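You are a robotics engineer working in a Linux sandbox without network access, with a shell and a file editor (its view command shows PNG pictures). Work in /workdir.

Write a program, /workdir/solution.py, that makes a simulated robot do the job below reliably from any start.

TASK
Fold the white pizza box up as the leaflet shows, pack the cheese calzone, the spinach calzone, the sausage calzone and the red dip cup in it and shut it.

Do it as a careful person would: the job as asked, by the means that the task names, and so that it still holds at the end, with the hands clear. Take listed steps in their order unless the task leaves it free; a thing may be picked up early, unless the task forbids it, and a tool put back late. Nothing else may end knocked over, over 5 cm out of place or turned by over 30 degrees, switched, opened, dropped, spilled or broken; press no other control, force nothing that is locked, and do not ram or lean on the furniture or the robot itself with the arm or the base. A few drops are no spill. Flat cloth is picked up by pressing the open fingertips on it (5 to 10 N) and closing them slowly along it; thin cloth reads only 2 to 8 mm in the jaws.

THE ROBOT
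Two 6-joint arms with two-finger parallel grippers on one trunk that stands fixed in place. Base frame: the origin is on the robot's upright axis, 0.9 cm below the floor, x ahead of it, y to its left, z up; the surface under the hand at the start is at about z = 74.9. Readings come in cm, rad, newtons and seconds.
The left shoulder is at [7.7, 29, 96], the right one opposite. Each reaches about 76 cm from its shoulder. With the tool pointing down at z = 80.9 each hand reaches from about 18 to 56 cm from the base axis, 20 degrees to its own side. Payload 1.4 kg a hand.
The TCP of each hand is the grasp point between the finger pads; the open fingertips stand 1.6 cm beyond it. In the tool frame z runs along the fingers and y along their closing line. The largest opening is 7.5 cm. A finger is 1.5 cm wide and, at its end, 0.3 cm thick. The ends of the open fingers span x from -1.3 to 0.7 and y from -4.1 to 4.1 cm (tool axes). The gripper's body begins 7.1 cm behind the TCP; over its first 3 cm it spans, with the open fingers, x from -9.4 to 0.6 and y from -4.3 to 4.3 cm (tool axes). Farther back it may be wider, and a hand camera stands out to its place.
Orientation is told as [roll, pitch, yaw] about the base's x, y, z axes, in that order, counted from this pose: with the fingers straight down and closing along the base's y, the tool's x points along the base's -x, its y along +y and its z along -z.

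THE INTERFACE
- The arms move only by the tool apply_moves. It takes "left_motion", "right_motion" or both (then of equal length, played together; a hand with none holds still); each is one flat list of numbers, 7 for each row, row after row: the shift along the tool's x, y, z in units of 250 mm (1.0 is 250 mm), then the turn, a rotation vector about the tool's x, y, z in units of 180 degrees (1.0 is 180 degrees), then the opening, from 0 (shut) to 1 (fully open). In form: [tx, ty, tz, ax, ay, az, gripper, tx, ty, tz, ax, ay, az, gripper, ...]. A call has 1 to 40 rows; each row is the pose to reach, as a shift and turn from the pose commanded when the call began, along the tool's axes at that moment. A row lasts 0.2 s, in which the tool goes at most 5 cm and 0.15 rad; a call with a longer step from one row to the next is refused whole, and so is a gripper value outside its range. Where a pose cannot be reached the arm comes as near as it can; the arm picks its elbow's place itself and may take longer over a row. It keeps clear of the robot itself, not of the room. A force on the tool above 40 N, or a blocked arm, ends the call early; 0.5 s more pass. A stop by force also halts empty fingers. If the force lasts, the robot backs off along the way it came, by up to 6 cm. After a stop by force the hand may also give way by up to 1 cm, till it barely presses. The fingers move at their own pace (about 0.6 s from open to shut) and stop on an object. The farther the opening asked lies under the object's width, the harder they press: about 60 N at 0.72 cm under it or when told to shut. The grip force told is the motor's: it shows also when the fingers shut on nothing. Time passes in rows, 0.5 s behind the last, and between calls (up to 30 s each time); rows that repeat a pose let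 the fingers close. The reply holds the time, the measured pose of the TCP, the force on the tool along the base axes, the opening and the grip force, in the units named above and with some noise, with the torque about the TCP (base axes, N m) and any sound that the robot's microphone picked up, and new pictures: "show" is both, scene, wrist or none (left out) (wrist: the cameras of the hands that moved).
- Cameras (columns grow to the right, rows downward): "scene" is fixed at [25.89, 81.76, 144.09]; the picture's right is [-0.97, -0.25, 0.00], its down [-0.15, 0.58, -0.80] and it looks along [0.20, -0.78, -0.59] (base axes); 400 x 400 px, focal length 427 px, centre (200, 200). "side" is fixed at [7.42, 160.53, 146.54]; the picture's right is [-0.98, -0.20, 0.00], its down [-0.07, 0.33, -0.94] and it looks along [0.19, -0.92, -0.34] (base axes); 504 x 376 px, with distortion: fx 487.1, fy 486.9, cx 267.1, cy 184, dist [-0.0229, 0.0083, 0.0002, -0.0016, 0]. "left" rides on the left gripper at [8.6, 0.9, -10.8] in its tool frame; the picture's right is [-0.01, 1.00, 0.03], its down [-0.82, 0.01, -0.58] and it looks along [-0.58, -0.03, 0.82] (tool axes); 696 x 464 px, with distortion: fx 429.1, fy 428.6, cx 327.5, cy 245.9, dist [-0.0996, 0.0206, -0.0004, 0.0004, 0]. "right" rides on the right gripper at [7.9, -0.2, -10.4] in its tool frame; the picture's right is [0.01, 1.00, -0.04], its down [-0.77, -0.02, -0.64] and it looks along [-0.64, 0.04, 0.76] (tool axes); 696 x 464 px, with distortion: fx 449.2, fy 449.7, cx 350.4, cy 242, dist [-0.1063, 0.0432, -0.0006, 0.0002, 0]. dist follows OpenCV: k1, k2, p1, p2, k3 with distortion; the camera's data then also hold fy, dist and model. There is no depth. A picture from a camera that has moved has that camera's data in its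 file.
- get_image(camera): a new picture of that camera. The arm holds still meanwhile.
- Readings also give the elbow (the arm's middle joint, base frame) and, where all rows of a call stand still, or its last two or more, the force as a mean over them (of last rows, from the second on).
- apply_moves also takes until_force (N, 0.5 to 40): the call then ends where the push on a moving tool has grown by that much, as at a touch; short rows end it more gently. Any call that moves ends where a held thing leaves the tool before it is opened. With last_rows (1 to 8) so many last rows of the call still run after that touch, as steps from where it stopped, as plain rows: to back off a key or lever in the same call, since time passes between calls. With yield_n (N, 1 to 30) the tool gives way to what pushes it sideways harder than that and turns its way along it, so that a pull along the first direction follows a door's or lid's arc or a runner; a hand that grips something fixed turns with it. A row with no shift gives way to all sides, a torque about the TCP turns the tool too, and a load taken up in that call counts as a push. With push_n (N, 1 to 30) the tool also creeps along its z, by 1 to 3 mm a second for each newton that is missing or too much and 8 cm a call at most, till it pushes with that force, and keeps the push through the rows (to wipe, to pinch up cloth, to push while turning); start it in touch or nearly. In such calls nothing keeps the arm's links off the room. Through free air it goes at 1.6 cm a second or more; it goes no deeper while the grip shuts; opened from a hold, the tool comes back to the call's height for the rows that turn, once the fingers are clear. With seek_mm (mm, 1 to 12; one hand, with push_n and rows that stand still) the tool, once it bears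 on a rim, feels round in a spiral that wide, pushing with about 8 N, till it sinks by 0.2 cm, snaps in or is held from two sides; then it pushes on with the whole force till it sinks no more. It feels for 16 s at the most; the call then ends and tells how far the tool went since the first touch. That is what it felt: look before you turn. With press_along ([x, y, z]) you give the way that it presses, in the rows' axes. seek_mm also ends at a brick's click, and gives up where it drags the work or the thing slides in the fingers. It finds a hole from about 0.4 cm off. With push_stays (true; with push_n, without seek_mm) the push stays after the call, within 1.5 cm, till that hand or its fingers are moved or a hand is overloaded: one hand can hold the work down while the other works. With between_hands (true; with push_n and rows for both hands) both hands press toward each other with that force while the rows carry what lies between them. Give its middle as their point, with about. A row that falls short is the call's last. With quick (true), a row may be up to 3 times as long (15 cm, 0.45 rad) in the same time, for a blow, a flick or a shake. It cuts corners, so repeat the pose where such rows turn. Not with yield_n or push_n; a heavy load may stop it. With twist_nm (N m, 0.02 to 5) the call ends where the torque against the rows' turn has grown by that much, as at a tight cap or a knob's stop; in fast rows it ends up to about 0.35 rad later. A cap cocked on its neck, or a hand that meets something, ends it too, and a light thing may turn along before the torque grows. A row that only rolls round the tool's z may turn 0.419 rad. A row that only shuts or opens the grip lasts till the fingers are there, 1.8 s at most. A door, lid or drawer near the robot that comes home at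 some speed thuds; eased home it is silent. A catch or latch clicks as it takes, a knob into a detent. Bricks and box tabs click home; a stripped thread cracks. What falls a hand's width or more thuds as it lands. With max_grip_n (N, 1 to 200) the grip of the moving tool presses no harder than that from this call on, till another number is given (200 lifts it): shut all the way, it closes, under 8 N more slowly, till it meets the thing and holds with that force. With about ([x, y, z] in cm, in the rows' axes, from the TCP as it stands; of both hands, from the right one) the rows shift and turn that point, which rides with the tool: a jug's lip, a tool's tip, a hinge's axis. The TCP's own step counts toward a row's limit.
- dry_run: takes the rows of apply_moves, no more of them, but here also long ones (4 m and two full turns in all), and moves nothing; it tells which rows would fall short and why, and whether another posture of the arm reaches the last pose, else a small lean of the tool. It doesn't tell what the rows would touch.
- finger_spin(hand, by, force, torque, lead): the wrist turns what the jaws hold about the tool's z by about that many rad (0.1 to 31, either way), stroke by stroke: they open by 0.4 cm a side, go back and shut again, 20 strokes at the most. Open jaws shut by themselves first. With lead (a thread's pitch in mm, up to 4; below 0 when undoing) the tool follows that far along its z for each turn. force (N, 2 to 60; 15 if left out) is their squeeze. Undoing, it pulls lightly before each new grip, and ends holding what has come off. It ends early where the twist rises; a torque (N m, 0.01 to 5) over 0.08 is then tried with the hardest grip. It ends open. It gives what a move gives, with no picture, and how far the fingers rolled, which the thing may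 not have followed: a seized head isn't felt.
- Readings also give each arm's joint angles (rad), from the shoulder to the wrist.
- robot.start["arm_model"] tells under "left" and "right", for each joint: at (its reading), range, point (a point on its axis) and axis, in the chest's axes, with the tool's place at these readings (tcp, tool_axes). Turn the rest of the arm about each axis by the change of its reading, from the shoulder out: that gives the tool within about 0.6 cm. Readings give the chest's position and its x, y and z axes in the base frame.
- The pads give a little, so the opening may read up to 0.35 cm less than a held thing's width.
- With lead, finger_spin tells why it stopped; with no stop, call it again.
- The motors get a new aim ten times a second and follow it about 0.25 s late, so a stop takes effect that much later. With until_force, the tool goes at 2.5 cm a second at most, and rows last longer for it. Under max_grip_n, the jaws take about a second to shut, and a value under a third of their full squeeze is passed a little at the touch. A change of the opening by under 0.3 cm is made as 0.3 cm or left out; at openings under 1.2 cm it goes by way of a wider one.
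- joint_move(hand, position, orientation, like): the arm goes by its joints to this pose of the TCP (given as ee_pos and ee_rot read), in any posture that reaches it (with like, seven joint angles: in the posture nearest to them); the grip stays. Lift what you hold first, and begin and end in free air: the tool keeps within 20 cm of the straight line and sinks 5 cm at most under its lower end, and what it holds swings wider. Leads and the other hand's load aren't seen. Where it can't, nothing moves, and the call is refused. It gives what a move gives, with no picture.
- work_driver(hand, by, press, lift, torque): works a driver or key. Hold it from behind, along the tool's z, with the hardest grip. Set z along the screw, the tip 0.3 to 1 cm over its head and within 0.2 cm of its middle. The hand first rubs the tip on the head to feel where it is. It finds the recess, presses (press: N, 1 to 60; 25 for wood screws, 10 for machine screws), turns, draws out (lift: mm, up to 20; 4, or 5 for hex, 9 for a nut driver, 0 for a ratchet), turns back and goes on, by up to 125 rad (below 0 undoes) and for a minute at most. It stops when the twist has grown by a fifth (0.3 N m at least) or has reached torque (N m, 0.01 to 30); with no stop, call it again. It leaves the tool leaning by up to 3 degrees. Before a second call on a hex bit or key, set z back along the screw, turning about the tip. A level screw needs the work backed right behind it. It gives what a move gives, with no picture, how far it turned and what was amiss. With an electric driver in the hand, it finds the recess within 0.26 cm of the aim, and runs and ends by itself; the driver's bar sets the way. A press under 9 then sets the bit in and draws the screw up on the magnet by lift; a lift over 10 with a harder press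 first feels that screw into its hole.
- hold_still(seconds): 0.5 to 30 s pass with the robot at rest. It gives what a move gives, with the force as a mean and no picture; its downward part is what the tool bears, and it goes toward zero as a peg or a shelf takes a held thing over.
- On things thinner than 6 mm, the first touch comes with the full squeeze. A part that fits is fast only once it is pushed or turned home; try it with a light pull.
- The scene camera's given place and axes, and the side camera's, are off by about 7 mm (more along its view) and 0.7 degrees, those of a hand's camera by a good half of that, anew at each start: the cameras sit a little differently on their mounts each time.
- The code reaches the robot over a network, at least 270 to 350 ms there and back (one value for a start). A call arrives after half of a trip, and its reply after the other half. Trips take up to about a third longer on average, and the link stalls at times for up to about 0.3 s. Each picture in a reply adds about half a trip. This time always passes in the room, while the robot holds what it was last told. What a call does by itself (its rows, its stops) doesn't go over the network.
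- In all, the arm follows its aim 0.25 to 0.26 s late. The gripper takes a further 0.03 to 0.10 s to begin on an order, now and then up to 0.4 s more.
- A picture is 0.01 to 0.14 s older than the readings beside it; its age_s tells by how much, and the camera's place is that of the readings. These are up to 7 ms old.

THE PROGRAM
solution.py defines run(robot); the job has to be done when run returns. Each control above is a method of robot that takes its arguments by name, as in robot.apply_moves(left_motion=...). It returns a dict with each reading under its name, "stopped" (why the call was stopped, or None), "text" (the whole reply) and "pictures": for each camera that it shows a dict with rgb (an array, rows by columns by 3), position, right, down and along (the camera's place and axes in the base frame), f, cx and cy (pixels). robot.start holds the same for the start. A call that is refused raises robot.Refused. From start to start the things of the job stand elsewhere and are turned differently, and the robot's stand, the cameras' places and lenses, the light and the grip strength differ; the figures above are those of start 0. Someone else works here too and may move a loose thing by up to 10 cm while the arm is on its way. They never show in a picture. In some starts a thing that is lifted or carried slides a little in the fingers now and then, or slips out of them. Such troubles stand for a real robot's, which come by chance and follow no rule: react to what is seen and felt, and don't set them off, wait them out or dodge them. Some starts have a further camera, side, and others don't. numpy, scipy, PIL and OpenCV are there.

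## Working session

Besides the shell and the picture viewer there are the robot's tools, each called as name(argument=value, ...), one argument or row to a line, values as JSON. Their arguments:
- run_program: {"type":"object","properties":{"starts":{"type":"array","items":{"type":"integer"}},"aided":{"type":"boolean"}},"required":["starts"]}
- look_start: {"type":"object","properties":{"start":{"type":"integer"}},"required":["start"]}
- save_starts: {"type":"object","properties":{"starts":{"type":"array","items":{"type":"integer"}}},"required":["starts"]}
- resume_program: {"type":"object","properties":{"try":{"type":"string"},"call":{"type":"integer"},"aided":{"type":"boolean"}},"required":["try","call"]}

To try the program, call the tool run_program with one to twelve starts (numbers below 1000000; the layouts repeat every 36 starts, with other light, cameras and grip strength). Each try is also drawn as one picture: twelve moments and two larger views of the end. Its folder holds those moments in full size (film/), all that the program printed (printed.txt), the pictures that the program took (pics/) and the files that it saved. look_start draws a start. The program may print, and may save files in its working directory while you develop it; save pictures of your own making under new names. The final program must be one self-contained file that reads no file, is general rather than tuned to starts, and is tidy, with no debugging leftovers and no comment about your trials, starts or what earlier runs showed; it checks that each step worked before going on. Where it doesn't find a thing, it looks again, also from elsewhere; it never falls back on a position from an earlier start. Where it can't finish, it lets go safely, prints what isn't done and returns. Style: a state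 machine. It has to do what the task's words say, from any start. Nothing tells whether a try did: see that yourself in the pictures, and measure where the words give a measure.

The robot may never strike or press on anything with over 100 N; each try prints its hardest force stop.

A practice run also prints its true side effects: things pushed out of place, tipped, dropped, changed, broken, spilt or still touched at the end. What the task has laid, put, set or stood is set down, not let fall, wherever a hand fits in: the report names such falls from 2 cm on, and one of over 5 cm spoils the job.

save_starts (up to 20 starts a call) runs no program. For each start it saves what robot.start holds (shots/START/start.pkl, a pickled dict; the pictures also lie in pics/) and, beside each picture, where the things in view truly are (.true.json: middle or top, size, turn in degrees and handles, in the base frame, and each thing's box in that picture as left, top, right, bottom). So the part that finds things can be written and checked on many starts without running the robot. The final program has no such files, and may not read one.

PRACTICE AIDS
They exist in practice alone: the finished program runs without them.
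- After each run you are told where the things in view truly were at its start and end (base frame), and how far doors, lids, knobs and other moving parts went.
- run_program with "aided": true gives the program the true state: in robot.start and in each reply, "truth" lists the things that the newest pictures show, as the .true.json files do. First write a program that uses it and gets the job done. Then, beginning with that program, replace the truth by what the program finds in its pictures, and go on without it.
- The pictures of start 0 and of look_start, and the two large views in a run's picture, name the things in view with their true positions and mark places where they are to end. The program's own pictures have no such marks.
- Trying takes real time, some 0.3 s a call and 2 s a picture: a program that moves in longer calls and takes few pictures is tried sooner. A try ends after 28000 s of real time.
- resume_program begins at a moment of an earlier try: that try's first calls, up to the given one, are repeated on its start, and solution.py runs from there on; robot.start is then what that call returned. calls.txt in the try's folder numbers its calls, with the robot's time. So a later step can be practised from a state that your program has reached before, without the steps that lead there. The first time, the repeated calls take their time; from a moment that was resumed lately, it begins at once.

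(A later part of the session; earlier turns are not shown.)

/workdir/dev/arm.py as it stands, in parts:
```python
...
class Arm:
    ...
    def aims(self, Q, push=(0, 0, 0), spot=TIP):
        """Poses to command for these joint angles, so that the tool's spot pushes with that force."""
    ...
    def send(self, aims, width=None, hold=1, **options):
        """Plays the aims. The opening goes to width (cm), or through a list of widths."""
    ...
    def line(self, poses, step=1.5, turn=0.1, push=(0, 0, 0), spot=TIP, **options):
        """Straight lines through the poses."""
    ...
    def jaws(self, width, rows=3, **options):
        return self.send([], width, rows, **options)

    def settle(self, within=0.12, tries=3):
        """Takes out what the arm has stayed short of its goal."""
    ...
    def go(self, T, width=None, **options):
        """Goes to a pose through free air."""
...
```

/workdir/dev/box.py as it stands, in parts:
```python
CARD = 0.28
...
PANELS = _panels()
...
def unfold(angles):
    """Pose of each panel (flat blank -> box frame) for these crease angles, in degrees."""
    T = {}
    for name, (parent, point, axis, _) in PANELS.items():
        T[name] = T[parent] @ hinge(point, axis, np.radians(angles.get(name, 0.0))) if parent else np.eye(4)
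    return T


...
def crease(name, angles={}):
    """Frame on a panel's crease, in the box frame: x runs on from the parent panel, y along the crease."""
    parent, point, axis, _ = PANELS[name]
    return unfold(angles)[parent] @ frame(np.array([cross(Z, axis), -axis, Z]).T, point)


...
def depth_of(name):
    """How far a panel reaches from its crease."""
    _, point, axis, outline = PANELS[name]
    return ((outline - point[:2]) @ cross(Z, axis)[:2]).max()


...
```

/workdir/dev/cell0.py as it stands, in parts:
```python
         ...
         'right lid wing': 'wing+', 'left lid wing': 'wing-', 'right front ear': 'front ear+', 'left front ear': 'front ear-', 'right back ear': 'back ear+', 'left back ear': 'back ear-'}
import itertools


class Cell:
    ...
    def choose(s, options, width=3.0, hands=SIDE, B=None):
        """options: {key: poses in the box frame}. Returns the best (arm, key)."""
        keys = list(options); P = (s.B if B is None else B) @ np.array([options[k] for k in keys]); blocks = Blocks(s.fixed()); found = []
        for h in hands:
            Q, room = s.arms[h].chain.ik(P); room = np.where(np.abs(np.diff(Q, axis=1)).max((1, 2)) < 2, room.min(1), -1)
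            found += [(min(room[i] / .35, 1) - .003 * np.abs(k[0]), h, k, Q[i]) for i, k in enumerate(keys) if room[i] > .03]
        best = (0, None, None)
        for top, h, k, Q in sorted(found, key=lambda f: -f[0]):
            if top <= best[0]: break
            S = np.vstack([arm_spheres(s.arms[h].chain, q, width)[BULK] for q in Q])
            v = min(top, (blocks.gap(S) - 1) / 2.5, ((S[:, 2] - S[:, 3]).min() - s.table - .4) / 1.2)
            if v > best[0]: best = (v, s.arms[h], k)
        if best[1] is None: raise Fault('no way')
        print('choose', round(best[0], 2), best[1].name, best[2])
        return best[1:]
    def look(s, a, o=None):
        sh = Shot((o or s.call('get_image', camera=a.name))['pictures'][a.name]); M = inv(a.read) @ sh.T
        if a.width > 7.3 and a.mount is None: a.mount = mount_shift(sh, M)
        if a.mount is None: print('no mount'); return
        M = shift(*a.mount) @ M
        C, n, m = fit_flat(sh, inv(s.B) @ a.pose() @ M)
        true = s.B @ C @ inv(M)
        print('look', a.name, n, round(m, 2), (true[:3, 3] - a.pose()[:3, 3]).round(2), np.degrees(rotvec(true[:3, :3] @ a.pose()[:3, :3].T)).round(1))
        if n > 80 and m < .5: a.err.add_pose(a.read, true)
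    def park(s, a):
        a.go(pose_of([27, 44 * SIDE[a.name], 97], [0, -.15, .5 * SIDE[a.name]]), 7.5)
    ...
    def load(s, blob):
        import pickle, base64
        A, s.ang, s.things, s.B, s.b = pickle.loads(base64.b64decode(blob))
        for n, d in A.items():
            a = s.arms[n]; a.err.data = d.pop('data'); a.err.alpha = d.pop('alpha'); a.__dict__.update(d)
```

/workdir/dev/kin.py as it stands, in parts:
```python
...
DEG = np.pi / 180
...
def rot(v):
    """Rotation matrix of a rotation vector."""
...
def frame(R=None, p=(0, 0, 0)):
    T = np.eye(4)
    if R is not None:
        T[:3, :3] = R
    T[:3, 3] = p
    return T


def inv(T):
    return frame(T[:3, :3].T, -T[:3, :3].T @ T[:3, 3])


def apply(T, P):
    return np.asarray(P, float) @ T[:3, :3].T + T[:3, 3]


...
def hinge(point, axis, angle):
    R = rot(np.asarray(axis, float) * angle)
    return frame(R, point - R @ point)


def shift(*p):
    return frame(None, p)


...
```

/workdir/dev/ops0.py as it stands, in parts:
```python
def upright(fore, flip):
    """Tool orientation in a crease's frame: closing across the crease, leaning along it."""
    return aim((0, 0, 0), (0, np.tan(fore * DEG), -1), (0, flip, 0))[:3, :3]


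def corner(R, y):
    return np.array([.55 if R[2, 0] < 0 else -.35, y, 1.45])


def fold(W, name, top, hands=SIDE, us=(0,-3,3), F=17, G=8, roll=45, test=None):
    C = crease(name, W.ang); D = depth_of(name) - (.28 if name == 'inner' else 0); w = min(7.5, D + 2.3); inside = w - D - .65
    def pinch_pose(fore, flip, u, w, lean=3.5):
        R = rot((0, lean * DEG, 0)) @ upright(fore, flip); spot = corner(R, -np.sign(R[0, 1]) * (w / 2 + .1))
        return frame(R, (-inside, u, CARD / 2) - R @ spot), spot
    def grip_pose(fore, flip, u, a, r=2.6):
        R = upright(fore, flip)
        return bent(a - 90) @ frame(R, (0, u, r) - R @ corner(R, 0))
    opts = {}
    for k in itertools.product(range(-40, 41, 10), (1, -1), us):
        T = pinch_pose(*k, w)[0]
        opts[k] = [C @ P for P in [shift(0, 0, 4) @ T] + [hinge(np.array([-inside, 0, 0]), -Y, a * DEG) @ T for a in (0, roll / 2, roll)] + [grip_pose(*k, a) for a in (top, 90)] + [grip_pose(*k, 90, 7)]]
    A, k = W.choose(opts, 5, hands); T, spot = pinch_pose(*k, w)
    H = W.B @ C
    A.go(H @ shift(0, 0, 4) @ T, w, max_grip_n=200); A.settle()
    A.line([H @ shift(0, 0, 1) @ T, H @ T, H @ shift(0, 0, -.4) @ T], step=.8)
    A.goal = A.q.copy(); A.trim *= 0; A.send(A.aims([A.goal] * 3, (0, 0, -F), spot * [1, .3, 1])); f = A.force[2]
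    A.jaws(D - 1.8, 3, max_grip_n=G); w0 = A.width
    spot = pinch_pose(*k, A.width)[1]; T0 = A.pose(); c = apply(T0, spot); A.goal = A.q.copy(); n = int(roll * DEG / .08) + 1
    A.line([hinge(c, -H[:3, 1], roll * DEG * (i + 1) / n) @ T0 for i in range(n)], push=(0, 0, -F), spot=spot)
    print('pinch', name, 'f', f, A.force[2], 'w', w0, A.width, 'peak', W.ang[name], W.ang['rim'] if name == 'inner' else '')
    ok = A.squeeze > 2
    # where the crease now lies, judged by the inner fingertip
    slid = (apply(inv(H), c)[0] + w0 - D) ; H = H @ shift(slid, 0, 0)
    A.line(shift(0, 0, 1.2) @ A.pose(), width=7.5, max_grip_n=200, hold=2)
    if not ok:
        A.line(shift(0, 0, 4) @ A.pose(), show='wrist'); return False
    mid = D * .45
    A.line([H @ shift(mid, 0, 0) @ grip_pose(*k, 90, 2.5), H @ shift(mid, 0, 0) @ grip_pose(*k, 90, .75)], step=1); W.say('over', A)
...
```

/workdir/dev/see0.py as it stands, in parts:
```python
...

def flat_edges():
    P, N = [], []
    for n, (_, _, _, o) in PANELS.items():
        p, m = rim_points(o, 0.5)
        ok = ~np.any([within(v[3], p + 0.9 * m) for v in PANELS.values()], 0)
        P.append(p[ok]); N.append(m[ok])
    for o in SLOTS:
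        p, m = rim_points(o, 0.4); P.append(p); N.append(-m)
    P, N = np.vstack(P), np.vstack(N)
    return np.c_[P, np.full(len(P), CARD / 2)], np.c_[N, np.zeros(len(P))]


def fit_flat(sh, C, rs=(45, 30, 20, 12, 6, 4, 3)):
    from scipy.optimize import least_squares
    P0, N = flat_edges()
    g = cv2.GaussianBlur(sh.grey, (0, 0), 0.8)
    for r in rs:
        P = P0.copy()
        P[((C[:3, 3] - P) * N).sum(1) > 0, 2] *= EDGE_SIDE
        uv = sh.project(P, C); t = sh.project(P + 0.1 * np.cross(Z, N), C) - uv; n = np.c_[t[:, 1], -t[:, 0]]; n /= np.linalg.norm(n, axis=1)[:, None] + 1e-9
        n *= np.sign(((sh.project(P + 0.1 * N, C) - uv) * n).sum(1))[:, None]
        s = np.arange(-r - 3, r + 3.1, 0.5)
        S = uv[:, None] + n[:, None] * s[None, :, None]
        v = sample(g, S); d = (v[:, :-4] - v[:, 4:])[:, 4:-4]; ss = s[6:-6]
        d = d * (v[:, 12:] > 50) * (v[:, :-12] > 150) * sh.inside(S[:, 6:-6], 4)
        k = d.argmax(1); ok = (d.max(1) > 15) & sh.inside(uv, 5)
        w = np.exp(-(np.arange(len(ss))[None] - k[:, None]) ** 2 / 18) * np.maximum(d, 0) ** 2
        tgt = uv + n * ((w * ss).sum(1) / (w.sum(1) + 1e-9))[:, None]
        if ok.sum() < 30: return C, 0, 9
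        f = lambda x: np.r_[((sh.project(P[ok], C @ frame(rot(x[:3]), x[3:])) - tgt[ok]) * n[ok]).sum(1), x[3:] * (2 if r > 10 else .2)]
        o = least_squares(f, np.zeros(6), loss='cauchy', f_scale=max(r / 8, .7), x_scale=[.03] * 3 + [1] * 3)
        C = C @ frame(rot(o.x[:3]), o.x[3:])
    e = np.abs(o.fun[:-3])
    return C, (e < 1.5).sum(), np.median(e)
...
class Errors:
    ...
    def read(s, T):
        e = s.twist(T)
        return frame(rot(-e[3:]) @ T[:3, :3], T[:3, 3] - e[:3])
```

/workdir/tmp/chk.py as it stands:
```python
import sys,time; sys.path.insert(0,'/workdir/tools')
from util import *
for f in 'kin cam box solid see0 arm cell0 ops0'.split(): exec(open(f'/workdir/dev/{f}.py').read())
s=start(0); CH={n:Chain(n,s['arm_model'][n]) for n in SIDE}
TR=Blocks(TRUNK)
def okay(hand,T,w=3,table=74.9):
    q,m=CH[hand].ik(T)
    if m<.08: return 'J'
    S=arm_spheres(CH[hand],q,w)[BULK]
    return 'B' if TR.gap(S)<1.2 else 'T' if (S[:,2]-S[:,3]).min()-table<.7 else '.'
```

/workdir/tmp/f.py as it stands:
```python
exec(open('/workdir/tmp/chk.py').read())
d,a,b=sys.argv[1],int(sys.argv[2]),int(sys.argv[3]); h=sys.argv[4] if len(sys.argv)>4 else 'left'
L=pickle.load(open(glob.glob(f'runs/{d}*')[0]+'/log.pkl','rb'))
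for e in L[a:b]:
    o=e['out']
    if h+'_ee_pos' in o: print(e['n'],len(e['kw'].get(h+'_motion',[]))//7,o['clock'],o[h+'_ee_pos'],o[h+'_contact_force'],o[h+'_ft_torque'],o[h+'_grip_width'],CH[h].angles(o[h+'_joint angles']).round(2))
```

View /workdir/start0/pics/000_scene.png

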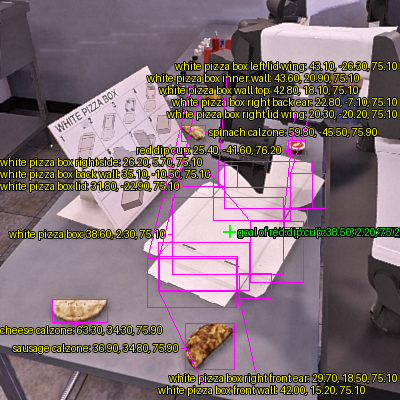

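```bash
cd /workdir && python3 tmp/f.py 018 7 14; python3 - <<'E'
exec(open('/workdir/tmp/chk.py').read())
L=pickle.load(open('runs/018_start17/log.pkl','rb'))
print(L[12]['out']['text'][:1500])
print(np.array(L[12]['kw']['left_motion']).reshape(-1,7)*[25,25,25,180,180,180,7.5])
print(np.array(L[10]['kw']['left_motion']).reshape(-1,7)*[25,25,25,180,180,180,7.5])
E
cat dev/e6.py; cat runs/017*/printed.txt runs/016*/printed.txt | cut -c1-200
```

```text
7 2 14.6 [31.59, 4.71, 80.49] [0.4, 0.1, -3.9] [-0.06, -0.09, 0.07] 7.5 [-0.65  0.29  2.36 -0.07  0.42  0.57]
8 2 15.8 [31.58, 4.76, 80.49] [-0.2, 1.2, -4.2] [-0.09, -0.04, -0.04] 7.5 [-0.65  0.29  2.36 -0.06  0.42  0.57]
9 8 18.3 [31.07, 5.06, 76.22] [-0.5, 4.6, 9.4] [0.01, 0.38, -0.2] 7.5 [-0.65  0.44  2.39 -0.21  0.41  0.57]
10 4 19.9 [30.85, 5.62, 75.78] [-0.8, 3.9, 26.3] [-0.19, 0.7, -0.29] 7.47 [-0.65  0.44  2.4  -0.22  0.41  0.57]
11 3 26.1 [30.8, 5.42, 75.8] [-2.5, 5.4, 24.5] [-0.06, -0.03, -0.17] 6.15 [-0.65  0.44  2.4  -0.23  0.42  0.57]
12 11 27.5 [31.49, 4.79, 76.3] [-0.3, 0.6, 4.8] [0.08, -0.25, 0.07] 6.09 [-0.63  0.46  2.36 -0.18  0.46  0.56]
clock: 27.5
left_ee_pos: [31.49, 4.79, 76.3]
left_ee_rot: [-0.082, -0.674, -1.292]
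left_contact_force: [-0.3, 0.6, 4.8]
left_ft_torque: [0.08, -0.25, 0.07]
left_grip_width: 6.09
left_gripper_force: 4.3
left_joint angles: [0.632, 0.457, 0.0, 2.356, -0.185, 1.108, -0.565]
left_elbow: [16.99, 22.01, 119.72]
right_ee_pos: [26.73, -44.29, 97.11]
right_ee_rot: [-0.028, -0.155, -0.497]
right_contact_force: [1.1, -1.1, 0.1]
right_ft_torque: [0.04, -0.03, -0.01]
right_grip_width: 7.5
right_gripper_force: 0.0
right_joint angles: [-0.579, -0.056, 0.0, 1.899, 1.14, 1.587, -0.08]
right_elbow: [6.5, -30.28, 122.4]
left joints allow a turn about the tool's z of: [1.396, -2.793]
chest position: [0.0, -0.0, 96.01]
chest axes: [[1.0, 0.0, 0.0001], [0.0, 1.0, 0.0], [-0.0001, 0.0, 1.0]]
stops so far: 1, the hardest at 40 N
stopped in row 3 (left hand): the force on the tool passed its limit at 40 N (the readings are from after the stop); the commanded pose is now the measured one
[[ -0.864   0.139  -0.199   4.801  -1.272  -3.372   3.52 ]
 [ -1.252   0.429  -0.408   7.848  -1.461  -5.966   3.52 ]
 [ -1.642   0.809  -0.576  10.802  -1.641  -8.335   3.52 ]
 [ -2.053   1.444  -0.679  13.27   -1.857 -10.05    3.52 ]
 [ -2.42    2.102  -0.724  15.775  -2.041 -11.611   3.52 ]
 [ -2.739   2.763  -0.713  18.344  -2.194 -13.03    3.52 ]
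 [ -3.006   3.411  -0.65   21.007  -2.323 -14.32    3.52 ]
 [ -3.222   4.026  -0.538  23.793  -2.441 -15.495   3.52 ]
 [ -3.391   4.594  -0.386  26.731  -2.569 -16.574   3.52 ]
 [ -3.52    5.099  -0.201  29.849  -2.735 -17.578   3.52 ]
 [ -3.52    5.099  -0.201  29.849  -2.735 -17.578   3.52 ]]
[[ 2.628 -1.323 -0.319  1.765  5.117 -2.428  7.5  ]
 [ 4.845 -2.454 -0.429  3.098  9.159 -4.196  7.5  ]
 [ 7.001 -3.625 -0.702  4.441 13.228 -5.883  7.5  ]
 [ 7.001 -3.625 -0.702  4.441 13.228 -5.883  7.5  ]]
def main(robot):
    W=Cell(robot); L,R=W.L,W.R
    W.park(R)
    for p,al,x in (([3,-3,16],[0,0.1,-1],[1,-.4,0]),([6,-10,11],[-.1,.2,-1],[.6,-1,0]),([12,-3,8],[.1,.36,-1],[0,-1,0]),([12,0,8],[.1,.7,-1],[0,-1,0])):
        W.look(L,L.go(W.at(p,al,x),show='wrist'))
    name='side+'; C=crease(name); A=L; inside=1.; w=7.2; y0=W.B[1,3]
    def pose(fore, flip, u, w, lean=3):
        R = rot((0, lean * DEG, 0)) @ aim((0, 0, 0), (0, np.tan(fore * DEG), -1), (0, flip, 0))[:3, :3]
        spot = np.array([.6 if R[2, 0] < 0 else -.4, -np.sign(R[0, 1]) * (w / 2 + .1), 1.45])
        return frame(R, (-inside, u, CARD / 2) - R @ spot), spot
    for fore in (10,35):
      for F,G,n in ((8,5,6),(8,8,6),(12,5,6),(12,8,6),(12,12,6),(12,8,3),(16,8,6),(16,12,6)):
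        k=(fore,-1,0); T,spot=pose(*k,w); top=17
        try:
            A.line(W.B @ C @ shift(0, 0, 3) @ T, width=w, max_grip_n=200,hold=2); b0=W.B[:3,3].copy()
            A.line(W.B @ C @ T, step=.8,hold=0); A.line(W.B @ C @ T, push=(0, 0, -F), spot=spot*[1,.4,1], hold=2); f=A.force[2]
            A.jaws(4, 3, max_grip_n=G); w0 = A.width; g0=A.squeeze
            spot = pose(*k, A.width)[1]; T0 = A.pose(); c = apply(T0, spot); A.goal = A.q.copy(); xi=apply(inv(W.B),c)[0]
            A.line([hinge(c, -(W.B @ C)[:3, 1], top * DEG * (i + 1) / n) @ T0 for i in range(n)], turn=.15, push=(0, 0, -F), spot=spot,hold=2)
            print(fore,(F,G,n),f'f {f} {A.force[2]} xi {xi:.1f} w {w0} {A.width} g {g0} {A.squeeze} peak {W.ang[name]}',(W.B[:3,3]-b0)[:2].round(1))
        except Fault as e: print(fore,(F,G,n),str(e)[:90])
        A.jaws(7.5, 2, max_grip_n=200); A.line(shift(0, 0, 3) @ A.pose(),show='wrist' if G==12 else 'none')
look left 146 0.12 [ 0.03 -0.3  -0.19] [-0.3 -2.8 -2.4]
look left 226 0.12 [-0.08 -0.29  0.26] [ 0.3 -0.4 -0.1]
look left 153 0.18 [ 0.13 -0.22 -0.08] [-0.2 -0.4  0.6]
look left 199 0.18 [-0.57 -0.31  0.25] [ 0.2  0.5 -0.4]
choose 0.8 left (40, -1, 0)
pinch side+ f 22.5 15.3 w 5.67 3.36 peak 2.6 
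[15] pinched 43.2 5.9 75.1 -167.0 0 | side+=3
choose 0.81 left (30, -1, 3)
pinch side+ f 22.7 17.1 w 5.85 4.83 peak 57.1 
[25] pinched 42.9 5.7 75.1 -168.0 0 | side+=26
dump 25
  File "solution.py", line 787, in run
    main(r)
  File "solution.py", line 751, in main
    A,turn=grab(W,N,a,140,hands=['left'])
  File "solution.py", line 732, in grab
    A, k = W.choose(opts, w, hands)
  File "solution.py", line 672, in choose
    if best[1] is None: raise Fault('no way')
<run_path>.Fault: no way
calls 25 cpu 0.6
look left 145 0.13 [ 0.06 -0.33 -0.15] [-0.3 -2.9 -2.4]
look left 227 0.16 [-0.09 -0.27  0.22] [ 0.3 -0.3 -0.2]
look left 154 0.17 [ 0.12 -0.24 -0.1 ] [-0.2 -0.4  0.6]
look left 157 0.17 [-0.22 -0.05  0.11] [ 0.2  0.1 -0.5]
10 (8, 5, 6) f 13.7 9.6 xi 9.6 w 5.64 3.87 g 3.2 0.1 peak 0.3 [-0.6 -0.2]
10 (8, 8, 6) f 13.3 10.3 xi 10.1 w 5.1 4.02 g 7.0 0.1 peak 0.0 [-0.5 -0.2]
10 (12, 5, 6) f 17.4 12.5 xi 9.5 w 6.6 3.96 g 3.4 0.1 peak 0.0 [-0.5 -0.2]
10 (12, 8, 6) f 18.7 14.1 xi 9.6 w 5.58 4.14 g 6.1 0.0 peak 0.0 [-0.5 -0.3]
10 (12, 12, 6) f 17.0 14.6 xi 10.0 w 5.25 5.1 g 7.6 8.1 peak 16.0 [-0.4 -0.1]
10 (12, 8, 3) f 18.8 13.8 xi 9.5 w 5.61 4.08 g 6.2 0.1 peak 1.0 [-0.6 -0.2]
10 (16, 8, 6) f 22.9 18.7 xi 9.5 w 5.73 5.67 g 9.3 6.2 peak 17.7 [-0.6 -0.1]
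10 (16, 12, 6) f 21.5 18.7 xi 9.4 w 5.76 5.61 g 9.3 10.6 peak 19.6 [-0.7 -0.1]
35 (8, 5, 6) left arm: stopped in row 5 (left hand): the force on the tool passed its limit at 40 N (th
35 (8, 8, 6) f 20.8 14.5 xi 9.8 w 5.4 4.83 g 6.0 12.3 peak 21.3 [-0.2 -0.3]
35 (12, 5, 6) f 26.8 15.7 xi 9.4 w 6.36 4.59 g 4.6 0.0 peak 6.3 [-0.5 -0.1]
35 (12, 8, 6) f 28.4 19.9 xi 9.6 w 5.52 5.43 g 5.4 4.8 peak 24.3 [-0.5 -0.1]
35 (12, 12, 6) f 26.8 19.1 xi 9.5 w 5.58 5.46 g 8.5 9.6 peak 23.5 [-0.5 -0.2]
35 (12, 8, 3) f 27.0 20.3 xi 9.6 w 5.55 5.28 g 6.1 9.7 peak 24.2 [-0.4 -0.2]
35 (16, 8, 6) f 29.9 25.2 xi 9.4 w 5.73 5.22 g 5.4 11.8 peak 25.6 [-0.6 -0.1]
35 (16, 12, 6) left arm: , approached as far as the arm can: row 1 (row 1: the arm would meet the robot's
    main(r)
  File "solution.py", line 760, in main
    A.jaws(7.5, 2, max_grip_n=200); A.line(shift(0, 0, 3) @ A.pose(),show='wrist' if G==12 else 'none')
  File "solution.py", line 543, in line
    return self.send(self.aims(Q, push, spot), **options)
  File "solution.py", line 528, in send
    raise Fault(f"{self.name} arm: " + (reply["stopped"] or reply["text"].split("out of reach")[1][:150]))
<run_path>.Fault: left arm: , approached as far as the arm can: row 1 (row 1: the arm would meet the robot's body; short by 1.9 cm and 0.017 rad)
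right_ee_pos: [26.77, -44.32, 97
calls 117 cpu 1.0
```

```bash
cd /workdir && python3 - <<'E'
s=open('dev/ops0.py').read()
s=s.replace("F=17, G=8, roll=45","F=14, G=10, roll=45").replace("range(-40, 41, 10)","range(-30, 31, 10)").replace("n = int(roll * DEG / .08) + 1","n = int(roll * DEG / .05) + 1")
s=s.replace("""    A.line([hinge(c, -H[:3, 1], roll * DEG * (i + 1) / n) @ T0 for i in range(n)], push=(0, 0, -F), spot=spot)
""","""    try: A.line([hinge(c, -H[:3, 1], roll * DEG * (i + 1) / n) @ T0 for i in range(n)], push=(0, 0, -F), spot=spot)
    except Fault as e: print(str(e)[:60]); A.squeeze = 0
""")
open('dev/ops0.py','w').write(s)
E
./mk kin cam box solid see0 arm cell0 ops0 e5
```

```text
(no output)
```

run_program(
  starts=[17],
  aided=true,
)

```text
start 17: the program ran to its end; ended at 194 s after 55 calls; force stops 0; side effects: none; picture: runs/019_start17/film.png
truly, at the start (base frame, cm): white pizza box middle [43.9, 6.2, 75.1], turned -168.0 degrees; cheese calzone middle [25.9, 32.6, 76.0], turned -116.0 degrees; white pizza box inside top [43.9, 6.0, 75.2], turned -168.0 degrees; spinach calzone middle [46.2, 42.5, 76.0], turned 97.0 degrees; sausage calzone middle [65.9, -33.4, 76.0], turned -55.0 degrees; red dip cup middle [38.4, -35.6, 76.2], turned -74.0 degrees; white pizza box right back ear middle [34.1, -9.4, 75.1], turned to 0.0 degrees (shut 90.0, open 0.0); white pizza box front wall middle [41.1, 19.2, 75.1], turned to -0.0 degrees (shut 90.0, open 0.0); white pizza box right front ear middle [28.6, 16.5, 75.1], turned to -0.0 degrees (shut 90.0, open 0.0); white pizza box wall top middle [40.4, 22.2, 75.1], turned to -0.0 degrees (shut 90.0, open 0.0); white pizza box inner wall middle [39.8, 25.0, 75.1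], turned to 0.0 degrees (shut 90.0, open 0.0); white pizza box right side middle [31.3, 3.5, 75.1], turned to 0.0 degrees (shut 90.0, open 0.0); white pizza box right lid wing middle [37.8, -22.2, 75.1], turned to 0.0 degrees (shut 90.0, open 0.0); white pizza box back wall middle [46.6, -6.8, 75.1], turned to -0.0 degrees (shut 90.0, open 0.0); white pizza box left front ear middle [53.6, 21.8, 75.1], turned to -0.0 degrees (shut 90.0, open 0.0); white pizza box lid middle [49.3, -19.3, 75.1], turned to 0.0 degrees (shut 90.0, open 0.0)
truly, at the end (base frame, cm): white pizza box middle [44.8, 6.8, 75.1], turned -170.0 degrees; cheese calzone middle [25.9, 32.6, 76.0], turned -116.0 degrees; white pizza box inside top [44.9, 6.6, 75.2], turned -170.0 degrees; spinach calzone middle [46.2, 42.5, 76.0], turned 97.0 degrees; sausage calzone middle [66.2, -33.6, 76.0], turned -54.0 degrees; red dip cup middle [38.4, -35.6, 76.2], turned -74.0 degrees; white pizza box right side middle [32.4, 4.6, 76.1], turned to 21.7 degrees (shut 90.0, open 0.0); white pizza box right front ear middle [30.2, 17.7, 76.1], turned to 0.0 degrees (shut 90.0, open 0.0); white pizza box front wall middle [42.6, 19.9, 75.1], turned to 0.0 degrees (shut 90.0, open 0.0); white pizza box right back ear middle [34.7, -8.4, 76.1], turned to 0.1 degrees (shut 90.0, open 0.0); white pizza box wall top middle [42.1, 22.9, 75.1], turned to -0.0 degrees (shut 90.0, open 0.0); white pizza box back wall middle [47.1, -6.4, 75.1], turned to 0.0 degrees (shut 90.0, open 0.0); white pizza box inner wall middle [41.6, 25.7, 75.1], turned to 0.0 degrees (shut 90.0, open 0.0); white pizza box left side middle [57.5, 9.0, 75.1], turned to 0.1 degrees (shut 90.0, open 0.0); white pizza box left front ear middle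 [55.2, 22.0, 75.1], turned to -0.0 degrees (shut 90.0, open 0.0); white pizza box left back ear middle [59.7, -4.1, 75.1], turned to 0.0 degrees (shut 90.0, open 0.0)
truly, parts that move: white pizza box right back ear turns from 90 (shut) to 0 (open) degrees: 0 at the start, 0 to 0.1 on the way, 0.1 at the end; white pizza box front wall turns from 90 (shut) to 0 (open) degrees: -0 at the start, -0 to 0.1 on the way, 0 at the end; white pizza box right front ear turns from 90 (shut) to 0 (open) degrees: -0 at the start, -0 to -0 on the way, 0 at the end; white pizza box wall top turns from 90 (shut) to 0 (open) degrees: -0 at the start, -0 to -0 on the way, -0 at the end; white pizza box inner wall turns from 90 (shut) to 0 (open) degrees: 0 at the start, 0 to 0 on the way, 0 at the end; white pizza box right side turns from 90 (shut) to 0 (open) degrees: 0 at the start, 0 to 57.7 on the way, 21.7 at the end; white pizza box right lid wing turns from 90 (shut) to 0 (open) degrees: 0 at the start, 0 to 0 on the way, 0 at the end; white pizza box back wall turns from 90 (shut) to 0 (open) degrees: -0 at the start, -0 to -0 on the way, 0 at the end
look left 146 0.12 [ 0.03 -0.3  -0.19] [-0.3 -2.8 -2.4]
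look left 229 0.16 [-0.06 -0.3   0.27] [ 0.3 -0.4 -0.2]
look left 153 0.16 [ 0.12 -0.22 -0.11] [-0.2 -0.4  0.6]
choose 0.53 left (30, -1, -3)
pinch side+ f 22.6 15.1 w 5.67 3.66 peak 13.6 
choose 0.53 left (30, -1, -3)
pinch side+ f 22.4 17.7 w 5.88 4.83 peak 57.7 
[24] over 43.7 6.1 75.1 -168.0 0 | side+=26 | l [12.9 -3.2  0.4] F[-1. -1.  2.] w7.5
[25] jam 43.7 6.1 75.1 -167.0 0 | side+=26 | l [12.9 -3.2  0.5] F[ 0. -2.  7.] w4.2
[26] lifted 46.3 6.2 75.1 -171.0 0 | side+=26 | l [13.  -2.3  3.1] F[ 0.  1. -3.] w0.6
  ==> 90 0 peak 26.2 rest 26.2
  ==> 90 30 peak 26.2 rest 26.2
  ==> 110 0 peak 26.2 rest 26.2
  ==> 125 0 peak 26.2 rest 24.4
  ==> 140 0 peak 24.4 rest 22.4
  ==> 140 30 peak 22.4 rest 21.7
[55] folded side+ 44.8 6.8 75.1 -170.0 0 | side+=22
dump 55
calls 55 cpu 0.6
```

View /workdir/runs/019_start17/film.png

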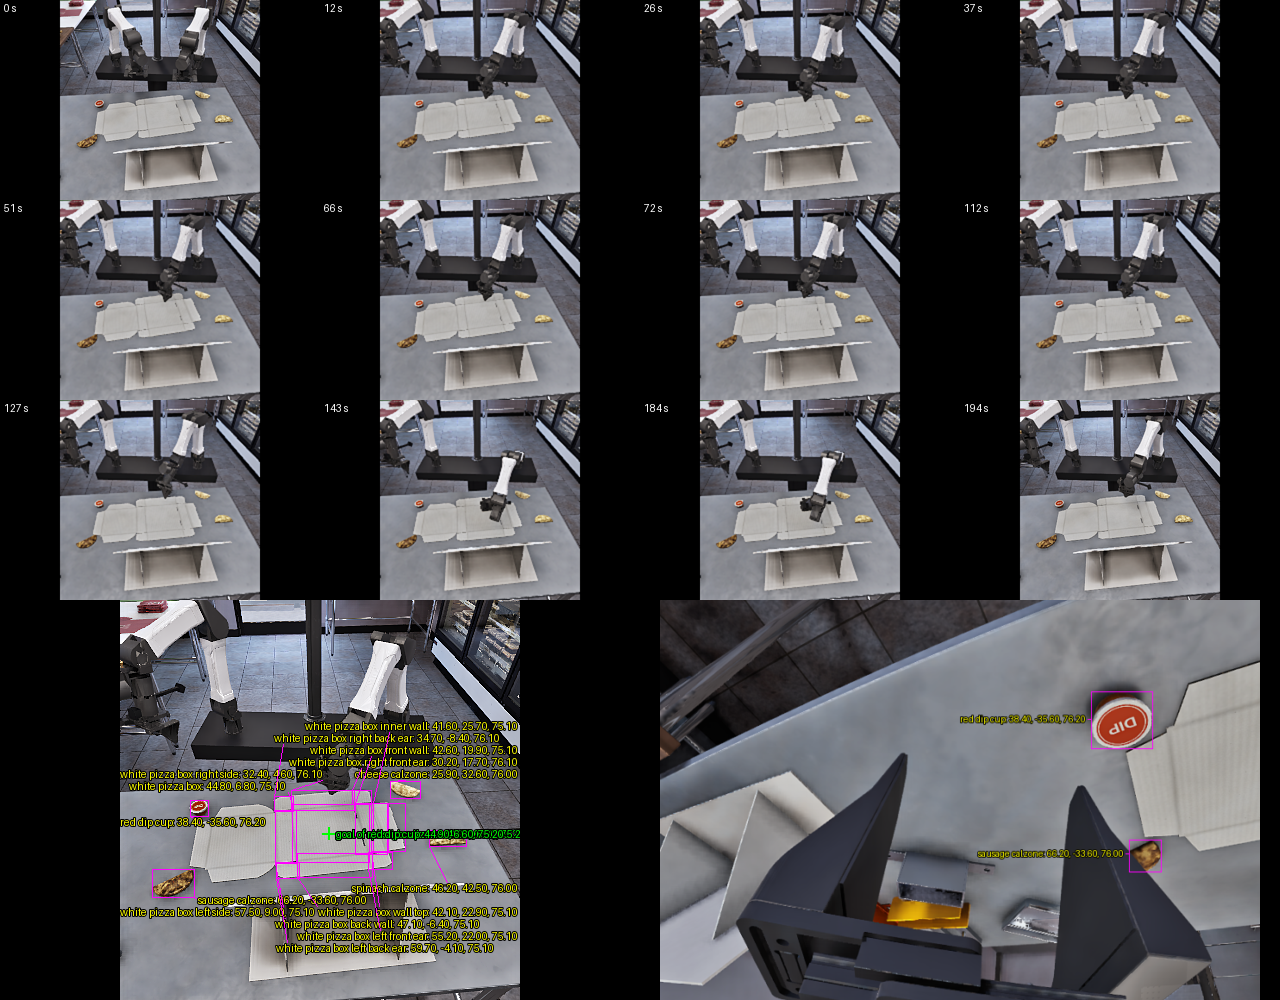

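```bash
cd /workdir && python3 - <<'E'
s=open('dev/see0.py').read()
s=s.replace('''def flat_edges():
    P, N = [], []
    for n, (_, _, _, o) in PANELS.items():
''','''def flat_edges(ang={}):
    P, N = [], []; U = unfold(ang)
    for n, (_, _, _, o) in PANELS.items():
        if U[n][2, 2] < .9995: continue
''').replace("def fit_flat(sh, C, rs=","def fit_flat(sh, C, ang={}, rs=").replace("P0, N = flat_edges()","P0, N = flat_edges(ang)")
open('dev/see0.py','w').write(s)
s=open('dev/cell0.py').read()
s=s.replace("fit_flat(sh, inv(s.B) @ a.pose() @ M)","fit_flat(sh, inv(s.B) @ a.pose() @ M, s.ang)").replace("        print('look', a.name,","        if not (n > 80 and m < .5) or VERB: print('look', a.name,").replace("import itertools","import itertools\nVERB = 0").replace("print('choose', round(best[0], 2), best[1].name, best[2])","if VERB: print('choose', round(best[0], 2), best[1].name, best[2])")
open('dev/cell0.py','w').write(s)
E
cat > dev/e7.py <<'E'
def pinch(W, name, F, G, inside, lean=3.5, roll=45):
    C = crease(name, W.ang); D = depth_of(name) - (.28 if name == 'inner' else 0); w = min(7.5, D + inside + 1.0)
    def pose(fore, flip, u, w):
        R = rot((0, lean * DEG, 0)) @ upright(fore, flip); spot = corner(R, -np.sign(R[0, 1]) * (w / 2 + .1))
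        return frame(R, (-inside, u + (27.5 if 'wing' in name else 0) * np.sign(C[1, 1]), CARD / 2) - R @ spot), spot
    opts = {}
    for k in itertools.product(range(-30, 31, 10), (1, -1), (0,) if name == 'inner' else (0, -3, 3)):
        T = pose(*k, w)[0]
        opts[k] = [C @ P for P in [shift(0, 0, 7) @ T] + [hinge(np.array([-inside, 0, 0]), -Y, a * DEG) @ T for a in (0, roll / 2, roll)]]
    A, k = W.choose(opts, 5); T, spot = pose(*k, w)
    if W.busy is A.other: W.park(A.other)
    W.busy = A
    W.look(A, A.go(W.B @ C @ shift(-3, 0, 7) @ T, 7.5, max_grip_n=200, show='wrist'))
    H = W.B @ C
    A.line(H @ shift(0, 0, 2.5) @ T, width=w); A.settle(); W.look(A)
    A.line([H @ shift(0, 0, 1) @ T, H @ T, H @ shift(0, 0, -.4) @ T], step=.8)
    A.goal = A.q.copy(); A.trim *= 0; A.send(A.aims([A.goal] * 3, (0, 0, -F), spot * [1, .3, 1]))
    def st():
        h = inv(W.B @ C); sp = pose(*k, A.width)[1]; T = h @ A.pose(); i = apply(T, sp); o = apply(T, sp * [1, -1, 1])
        a = W.ang[name] + (W.ang['rim'] if name == 'inner' else 0)
        return f'[a{a:.0f} w{A.width:.2f} g{A.squeeze:.0f} f{A.force[2]:.0f} i{i[0]:.1f},{i[2]:.1f} o{o[2]:.1f}]'
    out = [st()]
    A.jaws(D - 1.8, 3, max_grip_n=G); out.append(st())
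    spot = pose(*k, A.width)[1]; T0 = A.pose(); c = apply(T0, spot); A.goal = A.q.copy(); last = 0
    try:
        for to in (6, 15, 27, roll):
            A.line([hinge(c, -H[:3, 1], t * DEG) @ T0 for t in np.linspace(last, to, int((to - last) / 3) + 1)[1:]], push=(0, 0, -F), spot=spot); last = to
            out.append(st())
            if A.squeeze < 1: break
    except Fault as e: out.append(str(e)[:50])
    ok = A.squeeze > 2
    A.line(shift(0, 0, 1.2) @ A.pose(), width=7.5, max_grip_n=200, hold=2); A.line(shift(0, 0, 5) @ A.pose())
    print(name, A.name[0], k, (F, G, inside), *out, 'rest', W.ang[name])
    return W.ang[name] + (W.ang['rim'] if name == 'inner' else 0) > 8


def main(robot):
    W = Cell(robot); W.busy = None
    W.park(W.R); W.park(W.L)
    P = itertools.cycle([(14, 16, .8), (14, 10, 1.0), (14, 24, .8)])
    for name in ('side+', 'inner', 'side-', 'wing+', 'flap', 'wing-'):
        for _ in range(2):
            try:
                if pinch(W, name, *next(P)): break
            except Fault as e: print(name, str(e)[:70]); break
E
./mk kin cam box solid see0 arm cell0 ops0 e7
```

```text
(no output)
```

run_program(
  starts=[0],
  aided=true,
)

```text
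start 0: the program ran to its end; ended at 276 s after 128 calls; force stops 0; side effects: none; picture: runs/020_start0/film.png
truly, at the start (base frame, cm): white pizza box middle [38.6, 2.3, 75.1], turned 165.0 degrees; cheese calzone middle [63.3, 34.3, 75.9], turned 14.0 degrees; white pizza box inside top [38.5, 2.2, 75.2], turned 165.0 degrees; spinach calzone middle [59.8, -45.5, 75.9], turned 137.0 degrees; sausage calzone middle [36.9, 34.8, 75.9], turned -119.0 degrees; red dip cup middle [25.4, -41.6, 76.2], turned 39.0 degrees; white pizza box right front ear middle [29.7, 18.5, 75.1], turned to -0.0 degrees (shut 90.0, open 0.0); white pizza box lid middle [31.8, -22.9, 75.1], turned to 0.0 degrees (shut 90.0, open 0.0); white pizza box back wall middle [35.1, -10.5, 75.1], turned to -0.0 degrees (shut 90.0, open 0.0); white pizza box right side middle [26.2, 5.7, 75.1], turned to 0.0 degrees (shut 90.0, open 0.0); white pizza box right lid wing middle [20.3, -20.2, 75.1], turned to 0.0 degrees (shut 90.0, open 0.0); white pizza box right back ear middle [22.8, -7.1, 75.1], turned to 0.0 degrees (shut 90.0, open 0.0); white pizza box front wall middle [42.0, 15.2, 75.1], turned to -0.0 degrees (shut 90.0, open 0.0); white pizza box wall top middle [42.8, 18.1, 75.1], turned to -0.0 degrees (shut 90.0, open 0.0); white pizza box inner wall middle [43.6, 20.9, 75.1], turned to 0.0 degrees (shut 90.0, open 0.0); white pizza box left lid wing middle [43.1, -26.3, 75.1], turned to 0.0 degrees (shut 90.0, open 0.0)
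truly, at the end (base frame, cm): white pizza box middle [37.5, 1.1, 75.1], turned 165.0 degrees; cheese calzone middle [63.3, 34.3, 75.9], turned 14.0 degrees; white pizza box inside top [37.5, 0.9, 75.2], turned 165.0 degrees; spinach calzone middle [59.8, -45.5, 75.9], turned 137.0 degrees; sausage calzone middle [36.9, 34.8, 75.9], turned -119.0 degrees; red dip cup middle [25.4, -41.6, 76.2], turned 39.0 degrees; white pizza box left lid wing middle [41.9, -27.6, 75.1], turned to 0.0 degrees (shut 90.0, open 0.0); white pizza box lid middle [30.6, -24.1, 75.1], turned to 0.0 degrees (shut 90.0, open 0.0); white pizza box left back ear middle [46.4, -15.1, 75.1], turned to 0.1 degrees (shut 90.0, open 0.0); white pizza box back wall middle [34.0, -11.8, 75.1], turned to -0.0 degrees (shut 90.0, open 0.0); white pizza box lid flap middle [27.4, -35.9, 75.9], turned to 21.4 degrees (shut 90.0, open 0.0); white pizza box right lid wing middle [19.1, -21.3, 75.1], turned to 0.0 degrees (shut 90.0, open 0.0); white pizza box left side middle [49.9, -2.3, 75.1], turned to 0.0 degrees (shut 90.0, open 0.0); white pizza box right back ear middle [21.8, -8.3, 75.8], turned to 0.0 degrees (shut 90.0, open 0.0); leaflet middle [69.6, -11.4, 88.2], turned -101.0 degrees; white pizza box right front ear middle [28.8, 17.2, 75.8], turned to -0.0 degrees (shut 90.0, open 0.0)
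truly, parts that move: white pizza box right front ear turns from 90 (shut) to 0 (open) degrees: -0 at the start, -0 to -0 on the way, -0 at the end; white pizza box lid turns from 90 (shut) to 0 (open) degrees: 0 at the start, 0 to 0 on the way, 0 at the end; white pizza box back wall turns from 90 (shut) to 0 (open) degrees: -0 at the start, -0.1 to -0 on the way, -0 at the end; white pizza box right side turns from 90 (shut) to 0 (open) degrees: 0 at the start, 0 to 44.4 on the way, 17 at the end; white pizza box right lid wing turns from 90 (shut) to 0 (open) degrees: 0 at the start, 0 to 0 on the way, 0 at the end; white pizza box right back ear turns from 90 (shut) to 0 (open) degrees: 0 at the start, 0 to 0 on the way, 0 at the end; white pizza box front wall turns from 90 (shut) to 0 (open) degrees: -0 at the start, -0.1 to 0.1 on the way, 0.1 at the end; white pizza box wall top turns from 90 (shut) to 0 (open) degrees: -0 at the start, -0.5 to 7.1 on the way, -0.5 at the end
i-0.0,0.2 o3.5] rest 17.0
no mount
look left 68 0.34 [-0.41  0.13  0.41] [ 4.3 -1.8 -2. ]
inner l (0, 1, 0) (14, 10, 1.0) [a0 w7.50 g0 f14 i-1.1,0.3 o-0.2] [a0 w6.00 g13 f17 i-0.9,0.2 o-0.4] [a6 w5.97 g11 f13 i-1.1,0.3 o0.2] [a0 w4.83 g0 f9 i-0.7,0.1 o0.9] rest 0.1
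look left 69 0.41 [-0.67 -0.03  0.35] [ 0.8 -1.3 -0.1]
inner l (0, 1, 0) (14, 24, 0.8) [a0 w7.08 g0 f18 i-0.6,0.1 o-0.1] [a1 w5.22 g13 f16 i0.0,0.2 o-0.1] [a8 w3.93 g17 f12 i1.1,0.3 o0.6] [a17 w3.75 g16 f14 i1.1,0.3 o1.2] [a28 w3.75 g16 f16 i0.9,0.4 o2.1] [a46 w3.75 g16 f14 i0.6,0.5 o3.1] rest 14.4
look right 69 0.11 [-1.12 -1.44  2.35] [-3.3  0.7 -0.6]
look right 67 0.06 [-0.42 -1.2   1.09] [-1.5  0.9  0.4]
side- r (30, -1, 0) (14, 16, 0.8) [a0 w7.05 g0 f19 i-0.6,-0.2 o-0.6] [a0 w4.20 g11 f16 i0.7,-0.4 o-0.6] [a5 w4.20 g11 f13 i0.7,-0.3 o-0.1] [a0 w3.39 g0 f13 i0.7,-0.3 o0.4] rest 0.0
look right 55 0.13 [-0.62 -1.24  1.99] [-2.9  0.2 -0.5]
look right 65 0.05 [-0.55 -1.15  1.11] [-1.8  1.   0.3]
side- r (30, -1, 3) (14, 10, 1.0) [a0 w7.44 g0 f20 i-1.0,-0.3 o-0.6] [a0 w5.58 g6 f17 i-0.5,-0.4 o-0.6] [a6 w5.58 g6 f13 i-0.6,-0.3 o0.0] [a0 w4.20 g0 f13 i-0.3,-0.3 o0.6] rest 0.0
wing+ no way
look right 51 0.35 [0.34 0.43 1.35] [-0.6  3.1 -1.3]
look right 49 0.31 [0.04 0.18 0.32] [ 1.   0.  -0.3]
flap r (-20, -1, 3) (14, 16, 0.8) [a0 w6.24 g0 f15 i-0.6,0.1 o-0.1] [a0 w4.32 g13 f14 i0.2,0.0 o-0.1] [a6 w4.29 g13 f10 i0.1,0.1 o0.4] [a13 w3.99 g12 f12 i0.3,0.2 o1.1] [a25 w3.99 g12 f14 i0.2,0.2 o1.9] [a4 w2.58 g0 f13 i0.1,0.2 o2.1] rest 5.1
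look right 35 0.08 [-0.8   0.88  0.81] [-2.7 -1.6 -2.4]
look right 0 9 [ 0. -0.  0.] [-0. -0. -0.]
flap r (-20, -1, 3) (14, 10, 1.0) [a5 w6.48 g0 f15 i-0.8,0.1 o-0.1] [a6 w4.44 g9 f14 i0.1,0.0 o-0.1] [a11 w4.41 g8 f10 i-0.0,0.1 o0.4] [a20 w4.20 g12 f13 i0.1,0.1 o1.0] [a32 w4.17 g11 f14 i0.0,0.1 o1.9] [a50 w4.11 g8 f14 i-0.1,0.2 o3.1] rest 21.4
look right 41 0.13 [-0.31 -0.02  0.36] [ 1.2 -1.4  0.2]
look right 36 0.08 [ 0.09  0.59 -0.93] [-10.6  -2.9  -1.6]
wing- r (20, 1, 0) (14, 24, 0.8) [a0 w6.18 g0 f17 i-1.2,0.0 o-0.5] [a2 w3.03 g22 f16 i0.9,-0.2 o-0.3] [a6 w2.97 g17 f12 i1.2,-0.0 o0.1] [a0 w2.67 g0 f10 i1.0,-0.2 o0.4] rest 0.0
look right 49 0.18 [-0.17 -0.29  0.77] [ 2.  -2.2  0.3]
look right 39 0.07 [ 1.78 -0.05  0.49] [ 3.4 20.8  0.1]
wing- r (20, 1, 3) (14, 16, 0.8) [a0 w6.18 g0 f18 i-1.3,0.0 o-0.5] [a0 w4.32 g12 f15 i-0.4,-0.2 o-0.5] [a6 w4.29 g12 f11 i-0.3,-0.2 o0.1] [a14 w4.29 g10 f11 i-0.4,-0.2 o0.7] [a0 w2.85 g0 f9 i-0.3,-0.2 o0.9] rest 0.0
calls 128 cpu 2.2
```

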